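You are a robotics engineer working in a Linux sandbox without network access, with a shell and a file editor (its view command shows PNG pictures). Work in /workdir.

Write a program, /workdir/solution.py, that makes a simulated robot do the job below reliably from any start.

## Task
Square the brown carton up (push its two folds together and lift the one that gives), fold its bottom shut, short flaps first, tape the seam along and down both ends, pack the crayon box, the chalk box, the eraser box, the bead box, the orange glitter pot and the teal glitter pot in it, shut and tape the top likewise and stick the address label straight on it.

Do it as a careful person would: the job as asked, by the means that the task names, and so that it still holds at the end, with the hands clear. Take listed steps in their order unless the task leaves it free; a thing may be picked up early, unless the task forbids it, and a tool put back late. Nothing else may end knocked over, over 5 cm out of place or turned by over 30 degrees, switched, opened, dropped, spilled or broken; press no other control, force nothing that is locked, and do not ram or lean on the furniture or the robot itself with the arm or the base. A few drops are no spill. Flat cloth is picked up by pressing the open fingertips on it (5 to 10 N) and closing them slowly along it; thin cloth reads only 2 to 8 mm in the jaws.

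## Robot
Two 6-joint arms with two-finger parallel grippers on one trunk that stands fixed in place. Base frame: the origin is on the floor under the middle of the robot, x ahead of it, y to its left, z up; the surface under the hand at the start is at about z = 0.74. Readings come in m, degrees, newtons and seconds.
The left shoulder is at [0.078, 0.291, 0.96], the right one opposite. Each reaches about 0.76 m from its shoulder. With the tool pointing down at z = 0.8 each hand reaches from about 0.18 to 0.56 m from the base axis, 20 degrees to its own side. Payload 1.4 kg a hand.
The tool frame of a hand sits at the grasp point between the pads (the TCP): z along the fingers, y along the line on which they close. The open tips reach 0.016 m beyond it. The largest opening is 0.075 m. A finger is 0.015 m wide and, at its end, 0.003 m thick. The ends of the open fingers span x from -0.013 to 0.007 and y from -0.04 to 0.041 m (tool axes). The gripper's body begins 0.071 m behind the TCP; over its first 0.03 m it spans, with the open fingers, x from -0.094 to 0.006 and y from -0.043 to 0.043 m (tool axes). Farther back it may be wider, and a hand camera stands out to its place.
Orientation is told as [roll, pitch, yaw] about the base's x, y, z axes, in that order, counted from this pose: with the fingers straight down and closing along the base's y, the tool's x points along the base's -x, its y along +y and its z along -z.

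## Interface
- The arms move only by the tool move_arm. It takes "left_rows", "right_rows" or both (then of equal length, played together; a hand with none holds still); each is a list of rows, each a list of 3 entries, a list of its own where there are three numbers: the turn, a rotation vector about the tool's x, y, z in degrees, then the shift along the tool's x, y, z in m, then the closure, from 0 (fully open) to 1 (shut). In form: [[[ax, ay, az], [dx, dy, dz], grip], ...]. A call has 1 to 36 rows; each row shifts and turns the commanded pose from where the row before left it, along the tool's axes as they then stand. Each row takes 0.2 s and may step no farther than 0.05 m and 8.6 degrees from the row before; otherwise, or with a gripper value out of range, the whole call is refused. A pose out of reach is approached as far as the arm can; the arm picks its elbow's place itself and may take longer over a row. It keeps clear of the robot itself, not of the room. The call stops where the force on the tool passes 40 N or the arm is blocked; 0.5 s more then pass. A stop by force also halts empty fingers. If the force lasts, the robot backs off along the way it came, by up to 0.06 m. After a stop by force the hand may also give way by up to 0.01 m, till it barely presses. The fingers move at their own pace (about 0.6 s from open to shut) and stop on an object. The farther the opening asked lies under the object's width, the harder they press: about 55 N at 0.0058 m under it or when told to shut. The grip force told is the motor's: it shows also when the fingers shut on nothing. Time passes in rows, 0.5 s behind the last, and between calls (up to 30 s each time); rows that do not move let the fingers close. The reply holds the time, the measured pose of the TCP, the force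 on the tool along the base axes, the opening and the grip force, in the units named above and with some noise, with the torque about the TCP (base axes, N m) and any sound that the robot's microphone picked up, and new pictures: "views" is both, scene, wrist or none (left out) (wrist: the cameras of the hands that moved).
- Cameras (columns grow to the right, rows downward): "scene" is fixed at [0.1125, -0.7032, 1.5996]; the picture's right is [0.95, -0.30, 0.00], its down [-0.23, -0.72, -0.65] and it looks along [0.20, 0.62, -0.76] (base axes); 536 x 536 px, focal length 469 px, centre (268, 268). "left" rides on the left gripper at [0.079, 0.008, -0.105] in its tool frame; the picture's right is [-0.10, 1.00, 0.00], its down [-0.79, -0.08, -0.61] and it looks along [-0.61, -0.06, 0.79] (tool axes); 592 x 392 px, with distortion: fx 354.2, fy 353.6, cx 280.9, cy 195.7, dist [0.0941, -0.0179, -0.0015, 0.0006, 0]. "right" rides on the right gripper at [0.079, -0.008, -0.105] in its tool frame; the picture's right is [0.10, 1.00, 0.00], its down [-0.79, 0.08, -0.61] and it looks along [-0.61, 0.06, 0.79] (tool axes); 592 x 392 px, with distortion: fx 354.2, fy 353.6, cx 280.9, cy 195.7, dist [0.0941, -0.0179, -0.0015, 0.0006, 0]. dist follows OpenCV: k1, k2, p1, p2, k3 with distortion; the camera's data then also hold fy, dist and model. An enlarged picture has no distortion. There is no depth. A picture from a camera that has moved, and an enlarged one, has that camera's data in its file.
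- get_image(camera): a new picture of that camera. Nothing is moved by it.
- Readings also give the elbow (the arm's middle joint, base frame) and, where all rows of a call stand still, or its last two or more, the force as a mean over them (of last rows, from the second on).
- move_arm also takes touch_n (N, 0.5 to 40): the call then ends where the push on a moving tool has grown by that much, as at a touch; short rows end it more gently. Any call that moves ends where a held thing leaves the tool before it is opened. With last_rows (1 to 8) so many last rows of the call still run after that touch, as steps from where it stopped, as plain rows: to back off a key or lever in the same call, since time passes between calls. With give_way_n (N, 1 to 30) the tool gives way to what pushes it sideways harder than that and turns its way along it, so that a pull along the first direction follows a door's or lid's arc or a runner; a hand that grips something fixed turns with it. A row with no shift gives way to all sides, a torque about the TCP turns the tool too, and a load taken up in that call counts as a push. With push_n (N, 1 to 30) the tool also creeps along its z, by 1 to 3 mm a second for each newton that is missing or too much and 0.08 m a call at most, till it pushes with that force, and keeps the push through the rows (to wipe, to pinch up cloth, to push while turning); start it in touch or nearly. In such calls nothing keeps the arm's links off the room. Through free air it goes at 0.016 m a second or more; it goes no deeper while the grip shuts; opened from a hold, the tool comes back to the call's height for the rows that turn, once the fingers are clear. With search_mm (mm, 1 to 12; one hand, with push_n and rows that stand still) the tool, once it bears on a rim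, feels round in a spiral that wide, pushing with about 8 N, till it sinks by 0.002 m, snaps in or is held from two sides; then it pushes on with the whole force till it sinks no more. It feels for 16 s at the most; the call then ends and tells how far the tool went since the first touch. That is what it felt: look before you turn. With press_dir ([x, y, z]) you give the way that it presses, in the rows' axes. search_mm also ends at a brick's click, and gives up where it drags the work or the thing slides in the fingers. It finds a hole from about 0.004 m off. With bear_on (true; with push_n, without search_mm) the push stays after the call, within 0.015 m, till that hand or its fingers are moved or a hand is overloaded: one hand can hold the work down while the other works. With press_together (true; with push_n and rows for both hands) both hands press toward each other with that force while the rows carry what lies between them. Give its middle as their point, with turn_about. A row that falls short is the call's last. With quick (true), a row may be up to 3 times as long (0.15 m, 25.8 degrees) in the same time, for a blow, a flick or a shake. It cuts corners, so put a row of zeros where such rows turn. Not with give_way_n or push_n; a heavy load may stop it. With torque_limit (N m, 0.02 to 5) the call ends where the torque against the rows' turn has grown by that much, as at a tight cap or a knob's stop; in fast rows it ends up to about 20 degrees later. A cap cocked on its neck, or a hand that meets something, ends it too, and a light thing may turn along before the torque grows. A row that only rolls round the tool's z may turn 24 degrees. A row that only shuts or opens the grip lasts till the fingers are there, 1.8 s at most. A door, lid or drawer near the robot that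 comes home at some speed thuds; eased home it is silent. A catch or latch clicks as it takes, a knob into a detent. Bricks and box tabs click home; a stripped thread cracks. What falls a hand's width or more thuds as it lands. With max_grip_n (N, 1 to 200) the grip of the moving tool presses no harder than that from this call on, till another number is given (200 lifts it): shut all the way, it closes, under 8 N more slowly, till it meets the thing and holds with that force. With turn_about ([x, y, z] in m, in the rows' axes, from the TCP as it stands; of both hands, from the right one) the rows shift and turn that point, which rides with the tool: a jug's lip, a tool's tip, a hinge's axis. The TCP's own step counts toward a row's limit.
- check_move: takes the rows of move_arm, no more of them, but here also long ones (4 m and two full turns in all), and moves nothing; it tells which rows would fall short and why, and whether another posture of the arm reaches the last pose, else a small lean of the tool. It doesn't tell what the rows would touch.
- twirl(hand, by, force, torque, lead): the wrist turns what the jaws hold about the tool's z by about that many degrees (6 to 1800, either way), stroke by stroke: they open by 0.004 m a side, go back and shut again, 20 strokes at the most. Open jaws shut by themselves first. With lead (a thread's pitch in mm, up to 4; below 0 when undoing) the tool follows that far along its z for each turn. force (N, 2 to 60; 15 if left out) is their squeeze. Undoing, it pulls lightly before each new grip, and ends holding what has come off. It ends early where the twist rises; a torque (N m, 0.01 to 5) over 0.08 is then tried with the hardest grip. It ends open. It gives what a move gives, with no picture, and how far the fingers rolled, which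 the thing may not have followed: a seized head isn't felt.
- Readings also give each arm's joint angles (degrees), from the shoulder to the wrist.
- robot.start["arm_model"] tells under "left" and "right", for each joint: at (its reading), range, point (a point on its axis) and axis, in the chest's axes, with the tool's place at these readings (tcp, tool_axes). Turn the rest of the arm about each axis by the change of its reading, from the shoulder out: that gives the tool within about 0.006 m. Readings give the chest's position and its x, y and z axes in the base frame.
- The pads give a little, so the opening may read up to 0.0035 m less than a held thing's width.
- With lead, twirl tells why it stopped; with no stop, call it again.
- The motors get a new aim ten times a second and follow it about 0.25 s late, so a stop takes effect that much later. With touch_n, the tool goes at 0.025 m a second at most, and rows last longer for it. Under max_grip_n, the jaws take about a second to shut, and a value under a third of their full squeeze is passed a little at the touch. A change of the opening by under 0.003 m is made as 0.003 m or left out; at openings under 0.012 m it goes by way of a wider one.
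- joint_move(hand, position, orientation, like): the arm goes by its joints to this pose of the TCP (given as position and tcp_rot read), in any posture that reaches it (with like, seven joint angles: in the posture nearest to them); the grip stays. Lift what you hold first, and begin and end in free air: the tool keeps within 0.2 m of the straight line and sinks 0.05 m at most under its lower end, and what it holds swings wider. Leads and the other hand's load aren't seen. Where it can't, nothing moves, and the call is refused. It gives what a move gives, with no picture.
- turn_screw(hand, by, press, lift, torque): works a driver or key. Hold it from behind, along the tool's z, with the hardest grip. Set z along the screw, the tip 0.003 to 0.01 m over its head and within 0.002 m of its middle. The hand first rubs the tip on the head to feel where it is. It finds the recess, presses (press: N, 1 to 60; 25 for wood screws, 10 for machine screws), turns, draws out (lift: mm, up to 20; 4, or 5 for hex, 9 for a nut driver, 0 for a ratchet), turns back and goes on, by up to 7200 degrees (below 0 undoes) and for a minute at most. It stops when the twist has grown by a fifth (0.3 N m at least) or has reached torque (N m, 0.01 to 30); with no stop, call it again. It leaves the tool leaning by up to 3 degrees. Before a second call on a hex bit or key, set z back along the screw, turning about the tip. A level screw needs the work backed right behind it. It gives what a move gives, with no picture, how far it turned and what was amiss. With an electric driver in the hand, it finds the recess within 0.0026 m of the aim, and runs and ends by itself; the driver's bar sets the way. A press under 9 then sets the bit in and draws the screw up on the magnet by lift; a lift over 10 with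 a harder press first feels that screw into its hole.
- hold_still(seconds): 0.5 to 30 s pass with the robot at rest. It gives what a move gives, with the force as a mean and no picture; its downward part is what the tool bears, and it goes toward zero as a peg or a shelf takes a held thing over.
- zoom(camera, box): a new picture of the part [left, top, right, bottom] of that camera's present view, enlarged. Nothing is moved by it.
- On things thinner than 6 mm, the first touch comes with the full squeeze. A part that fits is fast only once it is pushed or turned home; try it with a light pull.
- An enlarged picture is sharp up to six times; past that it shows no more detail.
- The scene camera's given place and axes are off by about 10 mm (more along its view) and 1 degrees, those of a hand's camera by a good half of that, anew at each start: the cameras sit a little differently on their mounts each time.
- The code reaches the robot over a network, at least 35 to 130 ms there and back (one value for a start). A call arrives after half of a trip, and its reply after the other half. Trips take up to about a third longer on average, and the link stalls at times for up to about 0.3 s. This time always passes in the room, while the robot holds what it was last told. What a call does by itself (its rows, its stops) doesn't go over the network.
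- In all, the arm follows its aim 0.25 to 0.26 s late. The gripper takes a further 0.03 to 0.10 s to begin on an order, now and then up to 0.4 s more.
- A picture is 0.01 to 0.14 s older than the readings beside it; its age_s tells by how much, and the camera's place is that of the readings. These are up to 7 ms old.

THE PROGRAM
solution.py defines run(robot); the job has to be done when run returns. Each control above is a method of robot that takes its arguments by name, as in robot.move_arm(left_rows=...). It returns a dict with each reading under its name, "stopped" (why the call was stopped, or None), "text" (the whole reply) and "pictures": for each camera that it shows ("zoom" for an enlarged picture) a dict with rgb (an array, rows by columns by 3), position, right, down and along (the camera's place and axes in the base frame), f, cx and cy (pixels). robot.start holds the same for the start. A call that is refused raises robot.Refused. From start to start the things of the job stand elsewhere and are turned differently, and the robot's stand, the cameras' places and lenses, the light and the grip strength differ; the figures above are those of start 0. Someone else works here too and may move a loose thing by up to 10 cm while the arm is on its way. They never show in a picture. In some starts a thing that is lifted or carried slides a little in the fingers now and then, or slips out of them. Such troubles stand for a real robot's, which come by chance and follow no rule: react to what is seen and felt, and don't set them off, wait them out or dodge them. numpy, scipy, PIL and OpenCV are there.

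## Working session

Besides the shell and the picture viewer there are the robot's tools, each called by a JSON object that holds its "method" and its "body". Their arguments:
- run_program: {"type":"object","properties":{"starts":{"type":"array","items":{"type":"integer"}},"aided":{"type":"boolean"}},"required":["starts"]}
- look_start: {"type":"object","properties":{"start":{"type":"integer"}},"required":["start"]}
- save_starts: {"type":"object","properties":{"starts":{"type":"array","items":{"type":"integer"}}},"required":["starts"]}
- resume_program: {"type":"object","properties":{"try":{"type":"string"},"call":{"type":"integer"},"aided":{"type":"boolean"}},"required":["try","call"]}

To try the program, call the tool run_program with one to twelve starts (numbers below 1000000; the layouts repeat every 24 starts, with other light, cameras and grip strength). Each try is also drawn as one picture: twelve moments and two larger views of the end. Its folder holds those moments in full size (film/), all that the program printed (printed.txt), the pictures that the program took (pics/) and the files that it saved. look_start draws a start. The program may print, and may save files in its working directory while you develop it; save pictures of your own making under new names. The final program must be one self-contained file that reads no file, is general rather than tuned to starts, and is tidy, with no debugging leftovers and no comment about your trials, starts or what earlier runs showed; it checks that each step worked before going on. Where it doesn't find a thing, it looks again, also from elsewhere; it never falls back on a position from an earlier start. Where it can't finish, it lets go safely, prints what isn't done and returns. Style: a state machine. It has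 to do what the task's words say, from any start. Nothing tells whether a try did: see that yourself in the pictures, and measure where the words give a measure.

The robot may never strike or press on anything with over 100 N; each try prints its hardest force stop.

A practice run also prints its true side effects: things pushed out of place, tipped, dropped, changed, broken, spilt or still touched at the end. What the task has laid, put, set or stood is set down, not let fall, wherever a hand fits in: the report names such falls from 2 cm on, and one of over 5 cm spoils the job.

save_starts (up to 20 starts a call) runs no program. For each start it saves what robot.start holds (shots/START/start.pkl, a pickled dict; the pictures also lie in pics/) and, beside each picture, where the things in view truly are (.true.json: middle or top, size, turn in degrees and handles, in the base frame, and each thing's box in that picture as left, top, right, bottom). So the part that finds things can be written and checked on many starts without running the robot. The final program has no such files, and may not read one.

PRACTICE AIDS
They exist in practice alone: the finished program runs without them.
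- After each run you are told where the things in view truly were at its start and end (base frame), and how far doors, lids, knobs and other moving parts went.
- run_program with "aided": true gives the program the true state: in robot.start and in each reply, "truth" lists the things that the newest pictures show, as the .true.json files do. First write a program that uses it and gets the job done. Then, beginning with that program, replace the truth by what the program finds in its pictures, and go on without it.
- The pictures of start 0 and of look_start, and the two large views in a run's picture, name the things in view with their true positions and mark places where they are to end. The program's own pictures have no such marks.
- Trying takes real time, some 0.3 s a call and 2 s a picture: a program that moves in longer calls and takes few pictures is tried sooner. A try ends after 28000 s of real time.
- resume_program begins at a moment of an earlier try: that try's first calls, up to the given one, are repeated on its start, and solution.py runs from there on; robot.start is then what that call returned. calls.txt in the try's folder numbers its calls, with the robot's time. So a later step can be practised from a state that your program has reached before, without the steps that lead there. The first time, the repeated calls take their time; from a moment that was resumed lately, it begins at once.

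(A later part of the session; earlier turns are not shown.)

```bash
cd /workdir; cat src/h_job.py; cat dev/devlib.py
```

```text
# ---------------------------------------------------------------- laying out the work

def work_spot(card, on_table):
    """The carton as it is to stand: in easy reach, well on the table and clear of the card."""
    def cost(carton):
        return abs(carton.pose.p[0] - .47) + 10 * (max(.13 - on_table(carton.pose.p), 0) + max(.04 - gap(carton.hull, [card]), 0))

    return min((standing(x, -.05 - .5 * max(x - .47, 0), -38) for x in np.arange(.43, .531, .005)), key=cost)


def work_zones(carton, beside=.14):
    """What must be free round the carton, for the hands and for the gun."""
    ground = level(*carton.pose.p[:2], TABLE, carton.pose.yaw)
    return [block(ground, (-.2, -.14, 0), (.15, beside, .06)), block(ground, (-.2, -.04, 0), (.22, .04, .06))]


def squaring_room(body, flat, work):
    squaring = Squaring(body, flat)
    return min(squaring.room, StandingUp(body, "left", LEFT, squaring.lying(65), work._replace(corner=65)).room)


def squaring_spot(body, flat, work):
    """The place nearest to the flat carton where it can be squared and stood up."""
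    places = [level(x, y, TABLE, yaw) for x in (.43, .45, .47, .49) for y in (0, .04, .08, .12) for yaw in (-100, -90, -80)]
    places = [place for place in places if gap(moved(FLAT, place), [body.things["card"]]) > .015]
    places.sort(key=lambda place: norm(place.p - flat.p) + .002 * abs(wrap(place.yaw - flat.yaw)))
    rooms = []
    for place in [flat] + places:
        rooms.append(squaring_room(body, place, work))
        if rooms[-1] > (8 if place is flat else 11):
            break
    log("  squaring rooms", ints(rooms))
    return ([flat] + places)[int(np.argmax(rooms))]


# ---------------------------------------------------------------- the job

ANY_CARD = block(BASE, (.6, -.45, .7), (1.2, .4, 1.04))
SQUARE, LABEL_ON, GUN_BACK = "square the carton up", "stick the label on", "put the tape gun back"
SHUT_END = {end: f"fold the {end} shut and tape it" for end in ("bottom", "top")}
PACK = {name: f"pack the {name}" for name in GOODS}


class Job:
    """The state machine. Each state does one step, checks it and names the next state.

    After trouble the hands let go and draw back, and the state begins again with a new look."""

    TRIES = {"make_room": 16, "place_flat": 14, "square": 8, "true_up": 6, "centre": 12, "turn": 10, "pack": 8}
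    AFTER_TROUBLE = {"fold": "review", "tape": "review", "check_tape": "review", "lean": "review", "pack": "centre"}

    def __init__(self, robot):
        self.body = Body(robot)
        self.eyes = Eyes(self.body)
        self.state, self.visits = "find_carton", Counter()
        self.todo = [SQUARE, SHUT_END["bottom"], *PACK.values(), SHUT_END["top"], LABEL_ON]
        self.flat = self.flat_goal = self.carton = self.work = None
        self.gun_home = self.gun_rest = self.gun_grip = self.in_hand = None

    def step(self):
        self.visits[self.state] += 1
        if self.visits[self.state] > self.TRIES.get(self.state, 5):
            print(f"{self.state}: giving up")
            self.state = "return_gun" if GUN_BACK in self.todo and self.state != "return_gun" else None
            return
        try:
            self.state = getattr(self, self.state)()
        except Exception as trouble:
            print(f"{self.state}: {trouble}"); log("TROUBLE", self.state, trouble, "" if isinstance(trouble, Trouble) else traceback.format_exc())
            self.state = self.AFTER_TROUBLE.get(self.state, self.state)
            self.recover()

    def recover(self):
        for _ in range(3):
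            try:
                return self.let_go()
            except Exception as trouble:
                print(f"letting go: {trouble}"); log("TROUBLE", "let_go", trouble, "" if isinstance(trouble, Trouble) else traceback.format_exc())

    def let_go(self):
        """Put down what is held, stop pressing, and draw the hands back."""
        body = self.body
        if "gun" not in body.things and self.gun_rest is not None and holds_gun(body):
            self.lay_gun(self.gun_rest)
        if self.in_hand and body.left.width > .02:
            self.put_aside()
        self.in_hand = None
        for hand, arm in body.arms.items():
            arm.carry()
            body.move(**{hand: [FREE] + [closure(arm.width + .02)] * 3 * arm.pinching}, max_grip_n=200)
        for hand in HANDS:
            body.leave(hand)
        body.park(*HANDS)

    def done(self, step):
        if step in self.todo:
            self.todo.remove(step)
            self.visits.clear()

    @property
    def end(self):
        """The end of the carton that is being shut."""
        return "bottom" if SHUT_END["bottom"] in self.todo else "top"

    def see_carton(self, **doubt):
        carton = self.eyes.carton(self.carton, **doubt) or self.eyes.carton(self.carton, **{**doubt, "spread": .05, "turn": 20})
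        if carton is None:
            raise Trouble("the carton is not as expected")
        self.carton = carton
        return carton

    # -------------------------------------------------------------- getting ready

    def find_carton(self):
        body = self.body
        body.move(left=0.0, right=0.0)
        body.things["card"] = ANY_CARD
        self.flat = self.eyes.flat()
        self.eyes.seek("card")
        return "calibrate"

    def calibrate(self):
        body, sightings = self.body, {}
        for hand, arm in body.arms.items():
            sightings[hand] = []
            for pose in calibration_poses(body, hand, self.flat, 11):
                body.travel(hand, pose)
                body.wait(.5)
                camera = body.picture(hand)
                edges = aligned_on_flat(camera, self.flat)
                if edges is not None:
                    sightings[hand].append(Sighting(arm.q - WIND_UP * arm.strain, camera, edges))
            body.park(hand)
        before, self.flat = self.flat, self.eyes.flat(self.flat)
        camera = body.look(self.flat.p, .28)
        edges = aligned_on_flat(camera, self.flat)
        if not near(before, self.flat, .005, 1.5) or edges is None or min(map(len, sightings.values())) < 6:
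            return "calibrate"
        self.flat, misfits = calibrate(body, self.flat, sightings, [Sighting(None, camera, edges)]); log("calibrated", {h: len(s) for h, s in sightings.items()}, np.round(misfits, 1), self.flat.p, self.flat.yaw)
        return "survey"

    def survey(self):
        body, eyes = self.body, self.eyes
        eyes.table = None
        missing = eyes.seek("card", "gun", "feeder", *GOODS)
        if missing:
            raise Trouble("not to be seen: " + ", ".join(missing))
        self.work = work_spot(body.things["card"], eyes.on_table)
        self.flat = eyes.flat(self.flat)
        self.flat_goal = squaring_spot(body, self.flat, self.work); log("  work", self.work.pose.p, "flat", self.flat.p, round(self.flat.yaw), "->", self.flat_goal.p, round(self.flat_goal.yaw))
        return "shift_gun"

    def zones(self, beside=.14):
        """What must be kept free for the steps to come."""
        zones = work_zones(self.work, beside)
        if SQUARE in self.todo:
            zones += [moved(FLAT, frame) for frame in sliding_way(self.flat, self.flat_goal, FLAT, self.body.things["card"])]
            zones.append(block(self.flat_goal, (-.225, -.09, 0), (.225, .09, .06)))
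        return zones

    def fetch_gun(self, grip=None):
        """Take the gun up in this grip, or in the plain one that reaches it."""
        body, eyes = self.body, self.eyes
        for _ in range(4):
            gun = eyes.places["gun"] if "gun" in body.things else eyes.find("gun")
            chosen = grip or plain_grip(body, gun)
            over_gun(body, gun, chosen)
            if eyes.confirm("gun", "right") and take_gun(body, eyes.places["gun"], chosen):
                return chosen
            body.right.carry()
        raise Trouble("the tape gun could not be taken")

    def lay_gun(self, place):
        lay_gun(self.body, place)
        self.eyes.note("gun", place)
        if not self.eyes.confirm("gun", "right"):
            raise Trouble("the tape gun does not lie where it was put")

    def shift_gun(self):
        """Lay the gun out of the way, and turned so that it can be taken for taping."""
        body, eyes = self.body, self.eyes
        self.gun_grip = self.fetch_gun()
        self.gun_rest = eyes.places["gun"]
        if self.gun_home is None:
            self.gun_home = eyes.places["gun"]
            self.todo.append(GUN_BACK)
        self.gun_rest = gun_rest(body, self.gun_grip, self.zones() + body.surroundings, eyes.on_table)
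        self.lay_gun(self.gun_rest)
        body.park("right")
        return "make_room"

    def take(self, name, to_pack):
        """Take up one of the goods; tell whether the jaws hold it."""
        body, eyes = self.body, self.eyes
        grip, _ = best_grip(body, name, eyes.places[name], to_pack)
        over_good(body, name, eyes.places[name], grip)
        if not eyes.confirm(name, "left"):
            return False
        self.in_hand = name
        if not pick(body, name, eyes.places[name], grip):
            raise Trouble(f"the {name} is not held")
        return True

    def put_aside(self):
        body, good = self.body, GOODS[self.in_hand]
        spots = grid((.27, .18), (.6, .56), .02, TABLE).reshape(-1, 3)
        gaps = np.min([distance_to(zone, spots) for zone in self.zones(.17)] + [self.eyes.on_table(spots)], 0)
        place = set_aside(body, self.in_hand, spots[gaps > good.size[0] / 2 + .025, :2])
        self.eyes.note(self.in_hand, place)
        self.in_hand = None

    def make_room(self):
        """Move the goods that lie in the way of the work."""
        for name in GOODS:
            if name not in self.body.things:
                self.eyes.find(name)
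            if gap(self.body.things[name], self.zones(.17)) < .008:
                if self.take(name, False):
                    self.put_aside()
                return "make_room"
        self.body.park("left")
        return "place_flat"

    # -------------------------------------------------------------- opening the carton

    def place_flat(self):
        body = self.body
        self.flat = self.eyes.flat(self.flat)
        if near(self.flat, self.flat_goal, .01, 4) or squaring_room(body, self.flat, self.work) > 8:
            return "square"
        way = sliding_way(self.flat, self.flat_goal, FLAT, body.things["card"])
        count = slide(body, way, FLAT, FLAT_CLAMPS, 8, 2)
        if not count:
            raise Trouble("the flat carton cannot be slid into reach")
        self.flat = way[count - 1]
        body.things["carton"] = moved(FLAT, self.flat)
        body.park(*HANDS)
        return "place_flat"

    def square(self):
        body = self.body
        squaring = Squaring(body, self.flat)
        width, force = ((.012, 18), (.015, 21), (.009, 21))[(self.visits["square"] - 1) % 3]
        squaring.reach(width)
        if not near(self.eyes.flat(self.flat), self.flat, .006, 2) or not squaring.pop(force):
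            return "place_flat"
        squaring.open(); dbg("opened")
        self.carton = squaring.lying(62)
        return "stand_up"

    def stand_up(self):
        body = self.body
        body.things["carton"] = self.carton
        body.park("right")
        lying = self.see_carton(spread=.02, shear=14)
        if lying.corner < 15:
            return "place_flat"
        upright = self.work._replace(corner=lying.corner)
        StandingUp(body, "left", LEFT, lying, upright).stand()
        self.carton = upright
        return "true_up"

    def true_up(self):
        """Bring the tube to its spot and square it, with the far flap leaned in as a brace."""
        carton = self.see_carton(spread=.02, turn=10, shear=12)
        lean_far_flap(self.body, carton, truing_shapes(carton, self.work)); dbg("trued")
        self.carton = self.work.folded([FAR], 25)
        return "crease"

    def crease(self):
        body, carton = self.body, self.see_carton(shear=10, bend=(6, 15, 6, 6))
        if carton.upper[FAR] < 10 or not near(carton.pose, self.work.pose, .025, 8):
            self.let_go()
            return "true_up"
        crease_far_flap(body, carton); dbg("creased")
        self.carton = body.things["carton"] = carton.folded([FAR], 60)._replace(corner=90.0)
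        body.move(left=[closure(.045)] * 3 + [body.left.aimed.shifted(.045 * Z)], speed=.08)
        body.park(*HANDS)
        carton = self.see_carton(shear=6, bend=(6, 15, 6, 6))
        if carton.upper[FAR] < 42 or abs(carton.corner - 90) > 9:
            return "crease"
        self.done(SQUARE)
        return "centre"

    # -------------------------------------------------------------- shutting and taping an end

    def fold(self):
        body, carton = self.body, self.carton
        folding = Folding(body, carton._replace(corner=90.0))
        if carton.upper[LEFT] < 30:
            folding.short_flaps(body)
        folding.left_flap(body)
        self.carton = folding.right_flap(body, self.eyes)
        return "tape"

    def review(self):
        """After trouble with the flaps, see from all sides how they stand."""
        self.carton = self.carton._replace(upper=(70.0, 70.0, 25.0, 45.0))
        carton = self.see_carton(views=3, spread=.025, turn=10, shear=4, bend=(25,) * 4)
        return "check_tape" if min(carton.upper[RIGHT:]) > 78 else "centre"

    def tape(self):
        body = self.body
        if not body.left.force.any():
            self.carton = hold_shut(body, self.eyes, self.carton)
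        self.fetch_gun(REVERSED)
        carton = self.see_carton(spread=.008, turn=3, bend=(0, 0, 15, 15))
        if min(carton.upper) < 78:
            raise Trouble("the flaps are not shut")
        carton = self.carton = carton._replace(upper=SHUT)
        taping = Taping(body, carton)
        taping.begin(); dbg("begun")
        taping.hold_down(carton); dbg("held")
        taping.finish(); dbg("cut")
        self.lay_gun(self.gun_rest)
        body.move(left=[FREE, body.left.aimed.shifted(.04 * Z)])
        body.park(*HANDS)
        return "check_tape"

    def check_tape(self):
        carton = self.see_carton(bend=(0, 0, 15, 15))
        if min(carton.upper) < 78:
            raise Trouble("the tape does not hold the flaps")
        carton = self.carton = carton._replace(upper=SHUT)
        if self.eyes.tape_missing(carton):
            return "centre"
        end = self.end
        self.done(SHUT_END[end])
        return "turn" if end == "bottom" else "label"

    def turn(self):
        """Tip the carton from its open flaps onto its end, and from there stand it on its bottom."""
        body = self.body
        carton = self.carton = self.eyes.posture(self.carton)
        if carton.pose.R[2, 2] < .5:
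            self.carton = standing(*self.work.pose.p[:2], self.work.pose.yaw, lower=SHUT)
            StandingUp(body, "right", FAR, carton, self.carton).stand()
        elif carton.lower == SHUT:
            if not near(carton.pose, self.work.pose, .01, 3.5):
                self.slide_carton(self.work.pose)
            return "centre"
        elif near(carton.pose, self.work.pose, .03, 12):
            self.carton = postures(carton)[1]
            tip_over(body, carton)
        else:
            self.slide_carton(self.work.pose)
        body.park(*HANDS)
        return "turn"

    def slide_carton(self, goal):
        body, carton = self.body, self.carton
        shape = moved(carton.hull, carton.pose.inverse())
        way = sliding_way(carton.pose, level(*goal.p[:2], carton.pose.p[2], goal.yaw), shape, body.things["card"])
        count = slide(body, way, shape, CARTON_CLAMPS, 9)
        if not count:
            raise Trouble("the carton cannot be slid")
        self.carton = body.things["carton"] = carton._replace(pose=way[count - 1])
        self.see_carton(bend=(6 * (carton.upper != SHUT),) * 4)

    def centre(self):
        if not near(self.carton.pose, self.work.pose, .018, 7):
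            self.slide_carton(self.work.pose)
            return "centre"
        if self.end == "top" and set(PACK.values()) & set(self.todo):
            return "pack"
        if self.carton.upper == SHUT:
            return "tape"
        return "lean" if self.carton.upper[FAR] < 10 else "fold"

    def pack(self):
        body = self.body
        name = next(name for name, step in PACK.items() if step in self.todo)
        place = self.eyes.places[name] if name in body.things else self.eyes.find(name)
        to_pack = best_grip(body, name, place, True)[1] > 6
        if not self.take(name, to_pack):
            return "pack"
        if not to_pack:
            self.put_aside()
            return "pack"
        put_in(body, self.carton, name)
        self.in_hand = None
        if self.eyes.in_carton(name, self.carton) or self.eyes.seek(name):
            self.done(PACK[name])
        self.see_carton(spread=.006, turn=3); inside_view(self)
        return "centre"

    def lean(self):
        self.body.park("left")
        lean_far_flap(self.body, self.carton)
        self.carton = self.carton.folded([FAR], 25)
        self.body.park("right")
        self.see_carton(bend=(6, 15, 6, 6))
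        return "centre"

    # -------------------------------------------------------------- the label, and clearing up

    def label(self):
        body, eyes = self.body, self.eyes
        body.travel("right", body.lookout("right", eyes.places["feeder"].shifted(.075 * Z).p, .25))
        if not eyes.confirm("feeder", "right"):
            return "label"
        labelling = Labelling(body, eyes.places["feeder"].shifted(.075 * Z), self.carton)
        labelling.take(); label_view(self, labelling, "taken")
        labelling.bring(); label_view(self, labelling, "laid")
        for _ in range(3):
            laid = eyes.label(labelling.place, LAYING[2])
            if laid is None:
                raise Trouble("the label is not in the hand")
            if near(laid, labelling.place, .02, 8):
                break
            labelling.correct(laid)
        labelling.stick()
        labelling.smooth()
        body.park(*HANDS); label_view(self, labelling, "smoothed")
        stuck = eyes.label(labelling.place)
        if stuck and near(stuck, labelling.place, .03, 10):
            self.done(LABEL_ON)
        return "return_gun"

    def return_gun(self):
        body, carton = self.body, self.see_carton(bend=(0,) * 4)

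        def in_the_way(shift):
            hull = Block(carton.hull.pose.shifted(shift), carton.hull.half)
            room = min(1000 * gun_room(self.gun_home, [hull]), grip_rooms(body, [self.gun_home], [self.gun_grip], [hull])[0] + 4)
            return room < (22 if shift.any() else 10) - 15 * (grip_rooms(body, [self.gun_home], [self.gun_grip])[0] < 18)

        shift = next(y * Y for y in np.arange(0, .3, .01) if y > .28 or not in_the_way(y * Y))
        if shift.any():
            self.slide_carton(carton.pose.shifted(shift))
            return "return_gun"
        self.fetch_gun(self.gun_grip)
        self.lay_gun(self.gun_home)
        body.park(*HANDS)
        self.done(GUN_BACK)
        return None


def run(robot):
    job = Job(robot)
    while job.state:
        job.step()
    print("Not done: " + "; ".join(job.todo) if job.todo else "The carton is packed, taped and labelled.")

# ======== development harness
import base64, pickle, time, traceback, zlib, inspect
np.set_printoptions(precision=3, suppress=True, linewidth=220)
LOG = open('log.txt', 'w')
TROUBLES = []
def log(*a):
    if a and isinstance(a[0], str) and a[0] == 'TROUBLE':
        TROUBLES.append(a); arms('trouble'); snap('trouble', None if 'carton' in SPY.job.body.things else vec(.45, 0, .8), .35)
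    print(*a, file=LOG, flush=True)
RESUME = None
class Spy:
    def __init__(self, robot, calls=0):
        self._r = robot; self.start = robot.start; self.Refused = robot.Refused; self.calls = calls; self.truth = {}; self.clock = robot.start.get('clock', 0); self.job = None; self.verbose = False; self.last = robot.start
        self.note(robot.start)
    def note(self, r):
        self.clock = r.get('clock', self.clock)
        for t in r.get('truth') or []:
            self.truth[t['name']] = dict(t, call=self.calls)
        if 'left_position' in r: self.last = r
    def __getattr__(self, name):
        f = getattr(self._r, name)
        def call(**k):
            r = f(**k); self.calls += 1; self.note(r)
            extra = [l for l in r['text'].split('\n') if name not in ('zoom', 'get_image') and not l.startswith(('left_', 'right_', 'chest', 'clock', 'left joints allow', 'right joints allow', 'truth', 'stops so far'))]
            if r['stopped'] or extra: log('  #%d t%.0f %s !!' % (self.calls, self.clock, name), r['stopped'] or '', ' ; '.join(extra)[:300])
            return r
        return call
SPY = None
def arms(tag='', hands=HANDS):
    b = SPY.job.body
    log('#%d t%.0f %s' % (SPY.calls, SPY.clock, tag), ' | '.join('%s %s e%s r%s f%s w%.0f F%.0f L%s' % (h[0], ints(1000 * b.arms[h].tip), ints(1000 * (b.arms[h].tip - b.arms[h].aimed @ TIP)), ints(rotvec(b.arms[h].pose.R @ b.arms[h].aimed.R.T)), ints(b.arms[h].felt), 1000*b.arms[h].width, norm(SPY.last[h+'_wrist_force']), ints(10*b.arms[h].lead[1:4])) for h in hands))
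def ints(v):
    return '(' + ','.join('%d' % round(x) for x in v) + ')'
def carton_truth():
    s = ''; T = SPY.truth
    for n, t in sorted(T.items(), key=lambda kv: kv[0].split()[::-1]):
        if n.startswith('brown carton') and 'now' in t and t['call'] >= SPY.calls - 1:
            w = n.split()[2:]; k = w[1][0]
            if k == 'w' or abs(t['now']) > 4: s += ' %s%s:%.0f' % (dict(back='K', front='F', left='L', right='R')[w[0]], k, t['now'])
    b = T.get('brown carton inside')
    return s + (' in %s %s' % (ints(1000 * vec(*b['top'])), b.get('yaw')) if b and b['call'] >= SPY.calls - 1 else '')
def keep(c, tag='', parts=(), points=()):
    im = np.clip(c.rgb, 0, 255).astype(np.uint8)[..., ::-1].copy()
    for part in parts: cv2.polylines(im, [cv2.convexHull(np.rint(16 * np.clip(c.project(part), -2000, 3000)).astype(np.int32))], True, (255, 0, 255), 1, cv2.LINE_AA, 4)
    cv2.imwrite('s%04d_%s.jpg' % (SPY.calls, str(tag).replace(' ', '_')), im, [1, 88])
def dump(cam, tag, **more):
    d = dict(rgb=cv2.imencode('.jpg', np.clip(cam.rgb, 0, 255).astype(np.uint8), [1, 96])[1], p=cam.pose.p, R=cam.pose.R, f=cam.f, c=cam.c, dist=cam.dist, call=SPY.calls, truth=SPY.truth,
             q={h: (a.q, a.errors, a.width) for h, a in SPY.job.body.arms.items()}, **{k: pack(v) for k, v in more.items()})
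    pickle.dump(d, open('d%04d_%s.pkl' % (SPY.calls, str(tag).replace(' ', '_')), 'wb'))
def true_place(name):
    t = SPY.truth.get({'gun': 'red tape gun', 'feeder': 'address label', 'card': 'leaflet'}.get(name, name))
    if not t or 'yaw' not in t: return None, ''
    P = level(*t['centre'][:2], TABLE, t['yaw'] + (90 if name in ('feeder', 'card') else 0))
    return (P @ level(-.0965, 0, 0, 0) if name == 'card' else P), ('' if t['call'] >= SPY.calls - 2 else ' old') + (' tilt %s' % t['tilt'] if t.get('tilt', 0) > 5 and name != 'card' else '')
def seen(name, fit, cameras, guess=None, doubt=None):
    if name == 'flat':
        return log('   #%d flat' % SPY.calls, ints(1000 * fit.p[:2]), round(fit.yaw, 1))
    q = 'o%.2f c%.2f s%.2f' % fit[1:]; F = fit.found
    if name == 'carton':
        log('   #%d carton' % SPY.calls, *(() if F is None else (ints(1000 * F.pose.p), round(F.pose.yaw), 'th%.0f' % F.corner, ints(F.upper))), q, '|', carton_truth())
        for k, c in enumerate(cameras): keep(c, SPY.job.state + str(k), [] if F is None else panel_corners(F)); dump(c, SPY.job.state + str(k), guess=guess, doubt=doubt, found=F)
        return
    if name == 'label':
        for c in cameras: keep(c, 'label_fit', [] if F is None else [brick((*-LABEL / 2, 0), (*LABEL / 2, 0), F)]); dump(c, 'label_fit', place=guess, found=F)
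        return log('   #%d label' % SPY.calls, *(() if F is None else (ints(1000 * guess.local(F.p)), round(wrap(F.yaw - guess.yaw), 1))), q)
    T, note = true_place(name); e = ''
    if T is not None and F is not None: e = 'err %s %d%s' % (ints(1000 * (F.p - T.p)[:2]), 0 if 'pot' in name else round(wrap(F.yaw - T.yaw, 180 if name in GOODS else 360)), note)
    log('   #%d %s' % (SPY.calls, name), *(() if F is None else (ints(1000 * F.p[:2]), round(F.yaw))), q, e)
    if SPY.job.state not in ('survey', 'find_carton') or name == 'card':
        for k, c in enumerate(cameras):
            keep(c, '%s%d' % (name, k), [] if F is None else [p for l in layers_at(LOOKS[name], F) for p in l]); dump(c, '%s%d' % (name, k), found=F)
def snap(tag='', at=None, size=.26):
    job = SPY.job; C = job.body.things.get('carton')
    c = job.body.look(C.pose.p + .03 * Z if at is None else at, size); log('   #%d %s' % (SPY.calls, tag), carton_truth()); keep(c, tag); return c
SNAPS = False
def dbg(t):
    arms(t)
    if SNAPS: snap(t)
def fitlog(tag, guess, **doubt):
    c = SPY.job.body.look(guess.pose.p + .03 * Z, .26); f = locate_carton([c], guess, **{**dict(spread=.015, turn=8, shear=10, bend=(8, 15, 8, 8)), **doubt}); F = f.found
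    log('   #%d %s' % (SPY.calls, tag), ints(1000 * F.pose.p), round(F.pose.yaw), 'th%.0f' % F.corner, ints(F.upper), 'o%.2f c%.2f s%.2f' % f[1:], '|', carton_truth()); keep(c, tag, panel_corners(F)); return F
def tape_views(job, C):
    body = job.body; dump(body.look(C.pose.p + .04 * Z, .15), 'tape_top', carton=C)
    for h, x in (('left', -1), ('right', 1)):
        c = body.view(h, C.pose @ vec(x * .11, 0, .02), .22, C.pose.R @ vec(x, 0, .5)); keep(c, 'tape_' + h); dump(c, 'tape_' + h, carton=C); body.park(h)
def inside_view(job):
    C = job.carton
    for n in GOODS:
        t = SPY.truth.get(n)
        if t and PACK[n] not in job.todo and t['call'] >= SPY.calls - 1: log('      ', n, ints(1000 * C.pose.local(t['centre'])), round(wrap(t['yaw'] - C.pose.yaw, 180)), t.get('tilt'))
    if not set(PACK.values()) & set(job.todo):
        c = job.body.view('left', C.pose.p, .3); keep(c, 'inside'); dump(c, 'inside', carton=C)
def label_view(job, A, tag):
    F = A.label if tag == 'taken' else A.place
    c = job.body.look(F.p, .15); keep(c, 'label_' + tag); dump(c, 'label_' + tag, place=F, hold=A.hold); t = SPY.truth.get('address label')
    if t and t['call'] == SPY.calls: log('    label', tag, ints(1000 * F.local(vec(*t['centre']))), 'yaw %.1f' % wrap(t['yaw'] + 90 - F.yaw, 180), 'tilt', t['tilt'])
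def pack(o):
    if isinstance(o, tuple) and hasattr(o, '_fields'): return ('__nt__', type(o).__name__, [pack(v) for v in o])
    if isinstance(o, dict): return {k: pack(v) for k, v in o.items()}
    if isinstance(o, list): return [pack(v) for v in o]
    if isinstance(o, tuple): return ('__t__', [pack(v) for v in o])
    if hasattr(o, '__dict__') and type(o).__name__ in globals(): return ('__o__', type(o).__name__, pack({k: v for k, v in o.__dict__.items() if k not in ('robot', 'left', 'right') and not (k == 'body' and type(o).__name__ != 'Job')}))
    return o
def checkpoint():
    job = SPY.job; job.body.scene.rgb = np.zeros(job.body.scene.rgb.shape, np.uint8)
    open('ck_%04d_%s.pkl' % (SPY.calls, job.state), 'wb').write(zlib.compress(pickle.dumps((SPY.calls, pack(job), SPY.truth))))
    log('== %s #%d t%.0f wall %.0f' % (job.state, SPY.calls, SPY.clock, time.time() - T0))
def unpack_state(o):
    if isinstance(o, dict): return {k: unpack_state(v) for k, v in o.items()}
    if isinstance(o, list): return [unpack_state(v) for v in o]
    if isinstance(o, tuple):
        if o[0] == '__nt__': return globals()[o[1]](*unpack_state(o[2]))
        if o[0] == '__t__': return tuple(unpack_state(o[1]))
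        x = object.__new__(globals()[o[1]]); x.__dict__.update(unpack_state(o[2])); return x
    return o
def begin(robot):
    global SPY, T0
    T0 = time.time()
    if RESUME:
        calls, packed, truth = pickle.loads(zlib.decompress(base64.b64decode(RESUME)))
        SPY = Spy(robot, calls); job = unpack_state(packed); body = job.eyes.body = job.body; body.robot = SPY; SPY.truth = {**truth, **SPY.truth}
        body.left, body.right = body.arms['left'], body.arms['right']; job.visits = Counter(job.visits)
        if 'left_position' in robot.start: body.read(robot.start)
    else:
        SPY = Spy(robot); job = Job(SPY)
    SPY.job = job
    return job
def drive(job, until=(), troubles=2):
    n0 = len(TROUBLES)
    seq = Counter()
    while job.state and job.state not in until and len(TROUBLES) - n0 <= troubles:
        key = (job.state, len(job.todo)); seq[key] += 1
        if seq[key] > dict(make_room=9, place_flat=5).get(job.state, 4): print('loop', key); break
        checkpoint(); job.step()
    checkpoint()
def run(robot):
    job = begin(robot)
    try:
        experiment(job, job.body)
    except Exception:
        log(traceback.format_exc()); print('failed:', traceback.format_exc()[-120:])
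    log('end #%d t%.0f wall %.0f' % (SPY.calls, SPY.clock, time.time() - T0), job.todo); print('state', job.state, 'todo', len(job.todo))
def true_frame(guess):
    """The carton's true frame (z toward the bottom flaps) from the newest picture's truth."""
    T = {n[13:]: t for n, t in SPY.truth.items() if n.startswith('brown carton') and t['call'] == SPY.calls and 'centre' in t}
    walls = {'front': (-SHORT / 2 * Y, Y, .0465), 'back': (SHORT / 2 * Y, -Y, .0465), 'left': (-LONG / 2 * X, X, .0425), 'right': (LONG / 2 * X, -X, .0425)}
    a, b = [], []
    for n, t in T.items():
        w = n.split() or ['front', 'wall']; c, inw, h = walls[w[0]]
        if w[1] != 'wall': c = c + (-1 if w[1] == 'top' else 1) * Z * (h + .0375 * cos(t['now'])) + inw * .0375 * sin(t['now'])
        a.append(c); b.append(t['centre'])
    if len(a) < 3: return None
    a, b = np.array(a), np.array(b); R, _ = Rotation.align_vectors(b - b.mean(0), a - a.mean(0)); R = R.as_matrix()
    return Pose(b.mean(0) - R @ a.mean(0), R)
```

```bash
cd /workdir; cat src/a_head.py src/b_arm.py | grep -v '^\s*$'
```

```text
"""Erect, tape, pack, close and label a carton with two soft arms.
The job is a state machine (class Job). The arms first calibrate themselves on the flat carton.
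Lengths are in metres, angles in degrees, places in the robot's base frame.
"""
import re
from collections import Counter, namedtuple
import cv2
import numpy as np
from scipy import ndimage
from scipy.optimize import least_squares
from scipy.spatial.transform import Rotation, Slerp
X, Y, Z = np.eye(3)
HANDS = ("left", "right")
SIDE = {"left": 1.0, "right": -1.0}
TABLE = 0.74
class Trouble(Exception):
    """A step did not work and could not be put right."""
# ---------------------------------------------------------------- geometry
def vec(*numbers):
    return np.array(numbers, float)
def norm(v):
    return float(np.linalg.norm(v))
def unit(v):
    return np.asarray(v, float) / (np.linalg.norm(v, axis=-1, keepdims=True) + 1e-12)
def dot(a, b):
    return (a * b).sum(-1)
def sin(degrees):
    return np.sin(np.radians(degrees))
def cos(degrees):
    return np.cos(np.radians(degrees))
def angle_of(x, y):
    return np.degrees(np.arctan2(y, x))
def heading(v):
    return float(angle_of(v[0], v[1]))
def wrap(angle, period=360.0):
    return (angle + period / 2) % period - period / 2
def rot(axis, degrees):
    x, y, z = unit(axis)
    cross = np.array([[0, -z, y], [z, 0, -x], [-y, x, 0]])
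    return np.eye(3) + sin(degrees) * cross + (1 - cos(degrees)) * cross @ cross
def rotvec(R):
    return np.degrees(Rotation.from_matrix(R).as_rotvec())
def from_rotvec(v):
    return rot(v, norm(v))
def axes(z, x=None, y=None):
    """Right-handed axes from the z axis and a hint for one of the others."""
    z = unit(z)
    y = unit(np.cross(z, x)) if x is not None else unit(np.asarray(y, float) - np.dot(y, z) * z)
    return np.column_stack([np.cross(y, z), y, z])
class Pose(namedtuple("Pose", "p R")):
    """A place and a turn. `a @ b` chains poses, `a @ points` maps points out of the frame."""
    def __matmul__(self, other):
        if isinstance(other, Pose):
            return Pose(self.p + self.R @ other.p, self.R @ other.R)
        return self.p + np.asarray(other, float) @ self.R.T
    def inverse(self):
        return Pose(-self.R.T @ self.p, self.R.T)
    def local(self, points):
        return (np.asarray(points, float) - self.p) @ self.R
    def shifted(self, by):
        return Pose(self.p + by, self.R)
    def turned(self, R, about):
        return Pose(about + R @ (self.p - about), R @ self.R)
    def toward(self, other, part):
        turn = from_rotvec(part * rotvec(self.R.T @ other.R))
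        return Pose(self.p + part * (other.p - self.p), self.R @ turn)
    @property
    def yaw(self):
        return heading(self.R[:, 0])
def stack(poses):
    return Pose(np.array([pose.p for pose in poses]), np.array([pose.R for pose in poses]))
def level(x, y, z, yaw):
    return Pose(vec(x, y, z), rot(Z, yaw))
Block = namedtuple("Block", "pose half")
def block(frame, low, high):
    """The box between two corners of a frame."""
    low, high = np.asarray(low, float), np.asarray(high, float)
    return Block(Pose(frame @ ((low + high) / 2), frame.R), np.abs(high - low) / 2)
def moved(box, frame):
    return Block(frame @ box.pose, box.half)
def distance_to(box, points):
    beyond = np.abs(box.pose.local(points)) - box.half
    return np.linalg.norm(np.maximum(beyond, 0), axis=-1) + np.minimum(beyond.max(-1), 0)
def corners_of(box):
    return box.pose @ (vec(*[(x, y, z) for x in (-1, 1) for y in (-1, 1) for z in (-1, 1)]) * box.half)
def gap(box, others):
    """The least distance between the corners of one box and the others, or theirs and it."""
    return min(distance_to(a, corners_of(b)).min() for other in others for a, b in ((box, other), (other, box)))
def near(frame, other, distance, turn):
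    return norm((frame.p - other.p)[:2]) < distance and abs(wrap(frame.yaw - other.yaw)) < turn
def inside(corners, points):
    """How far points lie inside a convex outline."""
    sides = unit(np.roll(corners, -1, 0) - corners)
    return dot(points[..., None, :2] - corners, sides[:, ::-1] * vec(-1, 1)).min(-1)
BASE = level(0, 0, 0, 0)
# ---------------------------------------------------------------- the arms
DOWN = np.diag([-1.0, 1.0, -1.0])
TIP = vec(-0.003, 0, 0.016)
WIDEST = 0.075
LIMITS = vec((-148, 173), (-88, 118), (2, 175), (-88, 88), (2, 178), (-118, 118))
FRICTION = vec(0.25, 1.05, 0.9, 1.05, 0.95, 0.9)
WIND_UP = 0.075
STIFFNESS = np.radians(vec(80, 80, 80, 10, 10, 10))
# An arm's errors: joint zeros, shift and tilt of its foot, sag of four joints under their load,
# shift and tilt of its camera. The usual values, and how far they may lie from them.
USUAL_ERRORS = vec(0, 0, .3, 1.2, .8, 0, .006, 0, 0, 0, -.8, 0, .06, .04, .45, .9, 0, 0, 0, 0, 0, 0)
ERROR_SPREAD = vec(.3, .8, .6, 1.5, 1.5, 6, .006, .005, .005, .5, .6, .3, .06, .08, .2, .4,
                   .005, .005, .005, .45, .45, .45)
# Balls that cover the hand, in the tool's axes: x, y, z, radius.
FINGER_BALLS = vec((-.003, .002, .008, .008), (-.002, .004, -.008, .008), (-.017, .004, -.009, .008),
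                   (-.005, .008, -.026, .011), (-.029, .007, -.028, .011), (-.008, .012, -.05, .014),
                   (-.042, .011, -.045, .013), (-.063, .011, -.055, .012), (-.082, .011, -.061, .011))
TIP_BALLS = [9, 10, 11, 18, 19, 20]
PALM_BALLS = vec(*[(x, y, -.086, .017) for x in (-.009, -.044, -.079) for y in (-.031, 0, .031)],
                 (-.044, 0, -.125, .036), (-.082, 0, -.118, .018), (.018, 0, -.122, .011),
                 (.046, 0, -.12, .011), (.082, 0, -.116, .021))
def chain(hand, q):
    """Tool places, tool axes, points along the links and joint loads for rows of joint angles."""
    s = SIDE[hand]
    q = np.atleast_2d(q)[:, :, None]
    out = cos(q[:, 0]) * X - s * sin(q[:, 0]) * Y
    across = np.cross(Z, out)
    def pitched(angle):
        return cos(angle) * out - sin(angle) * Z, sin(angle) * out + cos(angle) * Z
    shoulder = vec(.06, .3 * s, .96) + .02 * out
    elbow = shoulder + .264 * pitched(q[:, 1])[1]
    ahead, above = pitched(q[:, 1] + q[:, 2] - 90)
    wrist = elbow + .245 * ahead + .06 * above
    link, up = pitched(q[:, 1] + q[:, 2] + q[:, 3] - 90)
    knuckle = wrist + .074 * link
    swing, roll = s * (q[:, 4] - 90), -s * q[:, 5]
    z = cos(swing) * link + sin(swing) * across
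    side = cos(swing) * across - sin(swing) * link
    x = sin(roll) * side - cos(roll) * up
    p = knuckle + .1663 * z + .044 * x
    masses = [(1, 1.47, (shoulder + elbow) / 2), (2, .98, (elbow + wrist) / 2),
              (3, .47, .3 * wrist + .7 * knuckle), (4, 1.0, knuckle + .052 * z)]
    joints = [(1, shoulder, across), (2, elbow, across), (3, wrist, across), (4, knuckle, s * up)]
    loads = [sum((np.cross(middle - at, -9.81 * mass * Z) * axis).sum(1)
                 for link_number, mass, middle in masses if link_number >= number)
             for number, at, axis in joints]
    links = [shoulder, elbow, elbow + .06 * above, wrist, knuckle, knuckle + .055 * up]
    return p, np.stack([x, np.cross(z, x), z], -1), np.stack(links, 1), np.stack(loads, 1)
def joint_angles(hand, pose):
    """The joint angles (elbow up) of one or many tool poses; beyond reach the elbow leaves its range."""
    s = SIDE[hand]
    x, z = pose.R[..., 0], pose.R[..., 2]
    knuckle = pose.p - .1663 * z - .044 * x - vec(.06, .3 * s, .96)
    out = unit(knuckle * vec(1, 1, 0))
    across = np.cross(Z, out)
    link = unit(z - dot(z, across)[..., None] * across)
    wrist = knuckle - .074 * link - .02 * out
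    upper, fore = .264, np.hypot(.245, .06)
    span = (dot(wrist, wrist) - upper ** 2 - fore ** 2) / (2 * upper * fore)
    bend = np.degrees(np.arccos(np.clip(span, -1, 1)))
    q2 = angle_of(wrist[..., 2], dot(wrist, out)) - angle_of(upper + fore * cos(bend), fore * sin(bend))
    q3 = bend + angle_of(.245, .06) - 100 * np.maximum(span - 1, 0)
    q4 = wrap(angle_of(dot(link, out), -link[..., 2]) - q2 - q3 + 90)
    q5 = 90 + s * angle_of(dot(z, link), dot(z, across))
    under = np.cross(across, link)
    q6 = -s * angle_of(dot(under, x), dot(np.cross(under, x), z))
    return np.stack([-s * angle_of(out[..., 0], out[..., 1]), q2, q3, q4, q5, q6], -1)
def levers(hand, q, point):
    """Joint torques (rows) for a newton along each base axis (columns) at a point of the tool."""
    p, R, _, _ = chain(hand, q + .01 * np.vstack([np.zeros(6), np.eye(6)]))
    places = p + R @ point
    return (places[1:] - places[0]) / np.radians(.01)
def room_in_joints(q):
    """Degrees left to the nearest joint stop, to a straight elbow or to a locked wrist."""
    q = np.asarray(q)
    stops = np.minimum(q - LIMITS[:, 0], LIMITS[:, 1] - q).min(-1)
    return np.minimum(stops, np.minimum((q[..., 2] - 24) / 2, 78 - np.abs(q[..., 4] - 90)))
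def foot_error(hand, errors):
    foot, tilt = vec(.06, .3 * SIDE[hand], .919), from_rotvec(errors[9:12])
    return Pose(foot - tilt @ foot + errors[6:9], tilt)
def joint_errors(hand, q, errors):
    return errors[:6] + np.pad(errors[12:16] * chain(hand, q)[3], ((0, 0), (1, 1)))
def true_chain(hand, q, errors):
    """Where the tool and the links really are at these motor angles."""
    p, R, links, _ = chain(hand, q + joint_errors(hand, q, errors))
    foot = foot_error(hand, errors)
    return foot @ p, foot.R @ R, foot @ links
def read_pose(reply, hand):
    turn = Rotation.from_euler("xyz", reply[hand + "_tcp_rot"], degrees=True).as_matrix()
    return Pose(np.array(reply[hand + "_position"], float), turn @ DOWN)
def pointing(toward, tilt, roll=0.0):
    """Tool axes: straight down, then tilted so that the fingers point toward a heading, then rolled."""
    return rot(Z, toward) @ rot(Y, -tilt) @ DOWN @ rot(Z, roll)
def tip_at(point, R):
    """The tool pose that puts the middle between the fingertips at a point."""
    return Pose(np.asarray(point, float) - R @ TIP, R)
def drawn_back(pose, distance):
    return pose.shifted(-distance * pose.R[:, 2])
def closure(width):
    return float(np.clip(1 - width / WIDEST, 0, 1))
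class Arm:
    """One arm: its calibration, its last readings and what it was last told."""
    def __init__(self, hand, reply):
        self.hand = hand
        self.errors = USUAL_ERRORS.copy()
        self.sent = read_pose(reply, hand)
        self.q = self.aim = joint_angles(hand, self.sent)
        self.lead = self.bias = np.zeros(6)
        self.force = np.zeros(3)
        self.carry()
        self.width = reply[hand + "_gripper_width"]
        self.grip = closure(self.width)
        picture = reply["pictures"][hand]
        self.mount = self.sent.inverse() @ Camera(picture).pose
    def read(self, reply):
        self.q = joint_angles(self.hand, read_pose(reply, self.hand))
        self.width = reply[self.hand + "_gripper_width"]
    def carry(self, held=None, balls=np.zeros((0, 4)), weight=0.0, weight_at=np.zeros(3)):
        """Note what the hand holds: its frame in the tool's axes, balls that cover it and its weight."""
        frame = BASE if held is None else held
        self.held, self.load = held, np.c_[frame @ balls[:, :3], balls[:, 3]]
        self.weight, self.weight_at, self.presses_at = weight, frame @ weight_at, TIP
    @property
    def pinching(self):
        return self.grip == 1 and self.width > .0012
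    def pose_at(self, q):
        p, R, _ = true_chain(self.hand, q, self.errors)
        return Pose(p[0], R[0])
    @property
    def strain(self):
        """How far each motor is behind its command."""
        return self.aim + self.lead + self.bias - self.q
    def bias_for(self, q, force):
        """How far beyond these angles the soft motors must be sent to bear the load and press."""
        if not self.weight and not force.any():
            return np.zeros(6)
        return (levers(self.hand, q, self.presses_at) @ force
                + levers(self.hand, q, self.weight_at)[:, 2] * self.weight) / STIFFNESS
    def force_for(self, deflection):
        """The force at the pressing point that best explains so much give in the motors."""
        per_newton = levers(self.hand, self.q, self.presses_at) / STIFFNESS[:, None]
        return np.linalg.lstsq(per_newton / FRICTION[:, None], deflection / FRICTION, rcond=None)[0]
    @property
    def felt(self):
        """The force with which the hand presses."""
        return self.force_for(self.strain - self.bias_for(self.q, np.zeros(3)))
    @property
    def wanting(self):
        """The further force that would bring the hand to its aim."""
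        return self.force_for(self.aim - self.q + WIND_UP * self.strain)
    @property
    def pose(self):
        return self.pose_at(self.q - WIND_UP * self.strain)
    @property
    def aimed(self):
        return self.pose_at(self.aim)
    @property
    def tip(self):
        return self.pose @ TIP
    def angles(self, pose):
        """The motor angles that really bring the tool to a pose, or to each of a stack of poses."""
        foot = foot_error(self.hand, self.errors).inverse()
        q = joint_angles(self.hand, Pose(foot @ pose.p, foot.R @ pose.R))
        return q - joint_errors(self.hand, q.reshape(-1, 6), self.errors).reshape(q.shape)
    def room(self, *poses):
        return float(room_in_joints(self.angles(stack(poses))).min())
    def balls(self, q, width=None):
        """Middles (rows by balls by 3) and radii of balls that cover the arm and its load."""
        p, R, links = true_chain(self.hand, q, self.errors)
        finger = FINGER_BALLS + vec(0, (self.width if width is None else width) / 2, 0, 0)
        tool = np.vstack([finger, finger * vec(1, -1, 1, 1), PALM_BALLS, self.load])
        spots = [(0, 1, .5, .05), (0, 1, .8, .05), (1, 2, .3, .06), (2, 3, .25, .04), (2, 3, .5, .04),
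                 (2, 3, .75, .04), (2, 3, 1, .045), (3, 4, 1, .038), (4, 5, 1, .04)]
        along = np.stack([links[:, a] + part * (links[:, b] - links[:, a]) for a, b, part, _ in spots], 1)
        middles = np.concatenate([along, p[:, None] + np.einsum("nij,kj->nki", R, tool[:, :3])], 1)
        return middles, np.r_[[spot[3] for spot in spots], tool[:, 3]]
```

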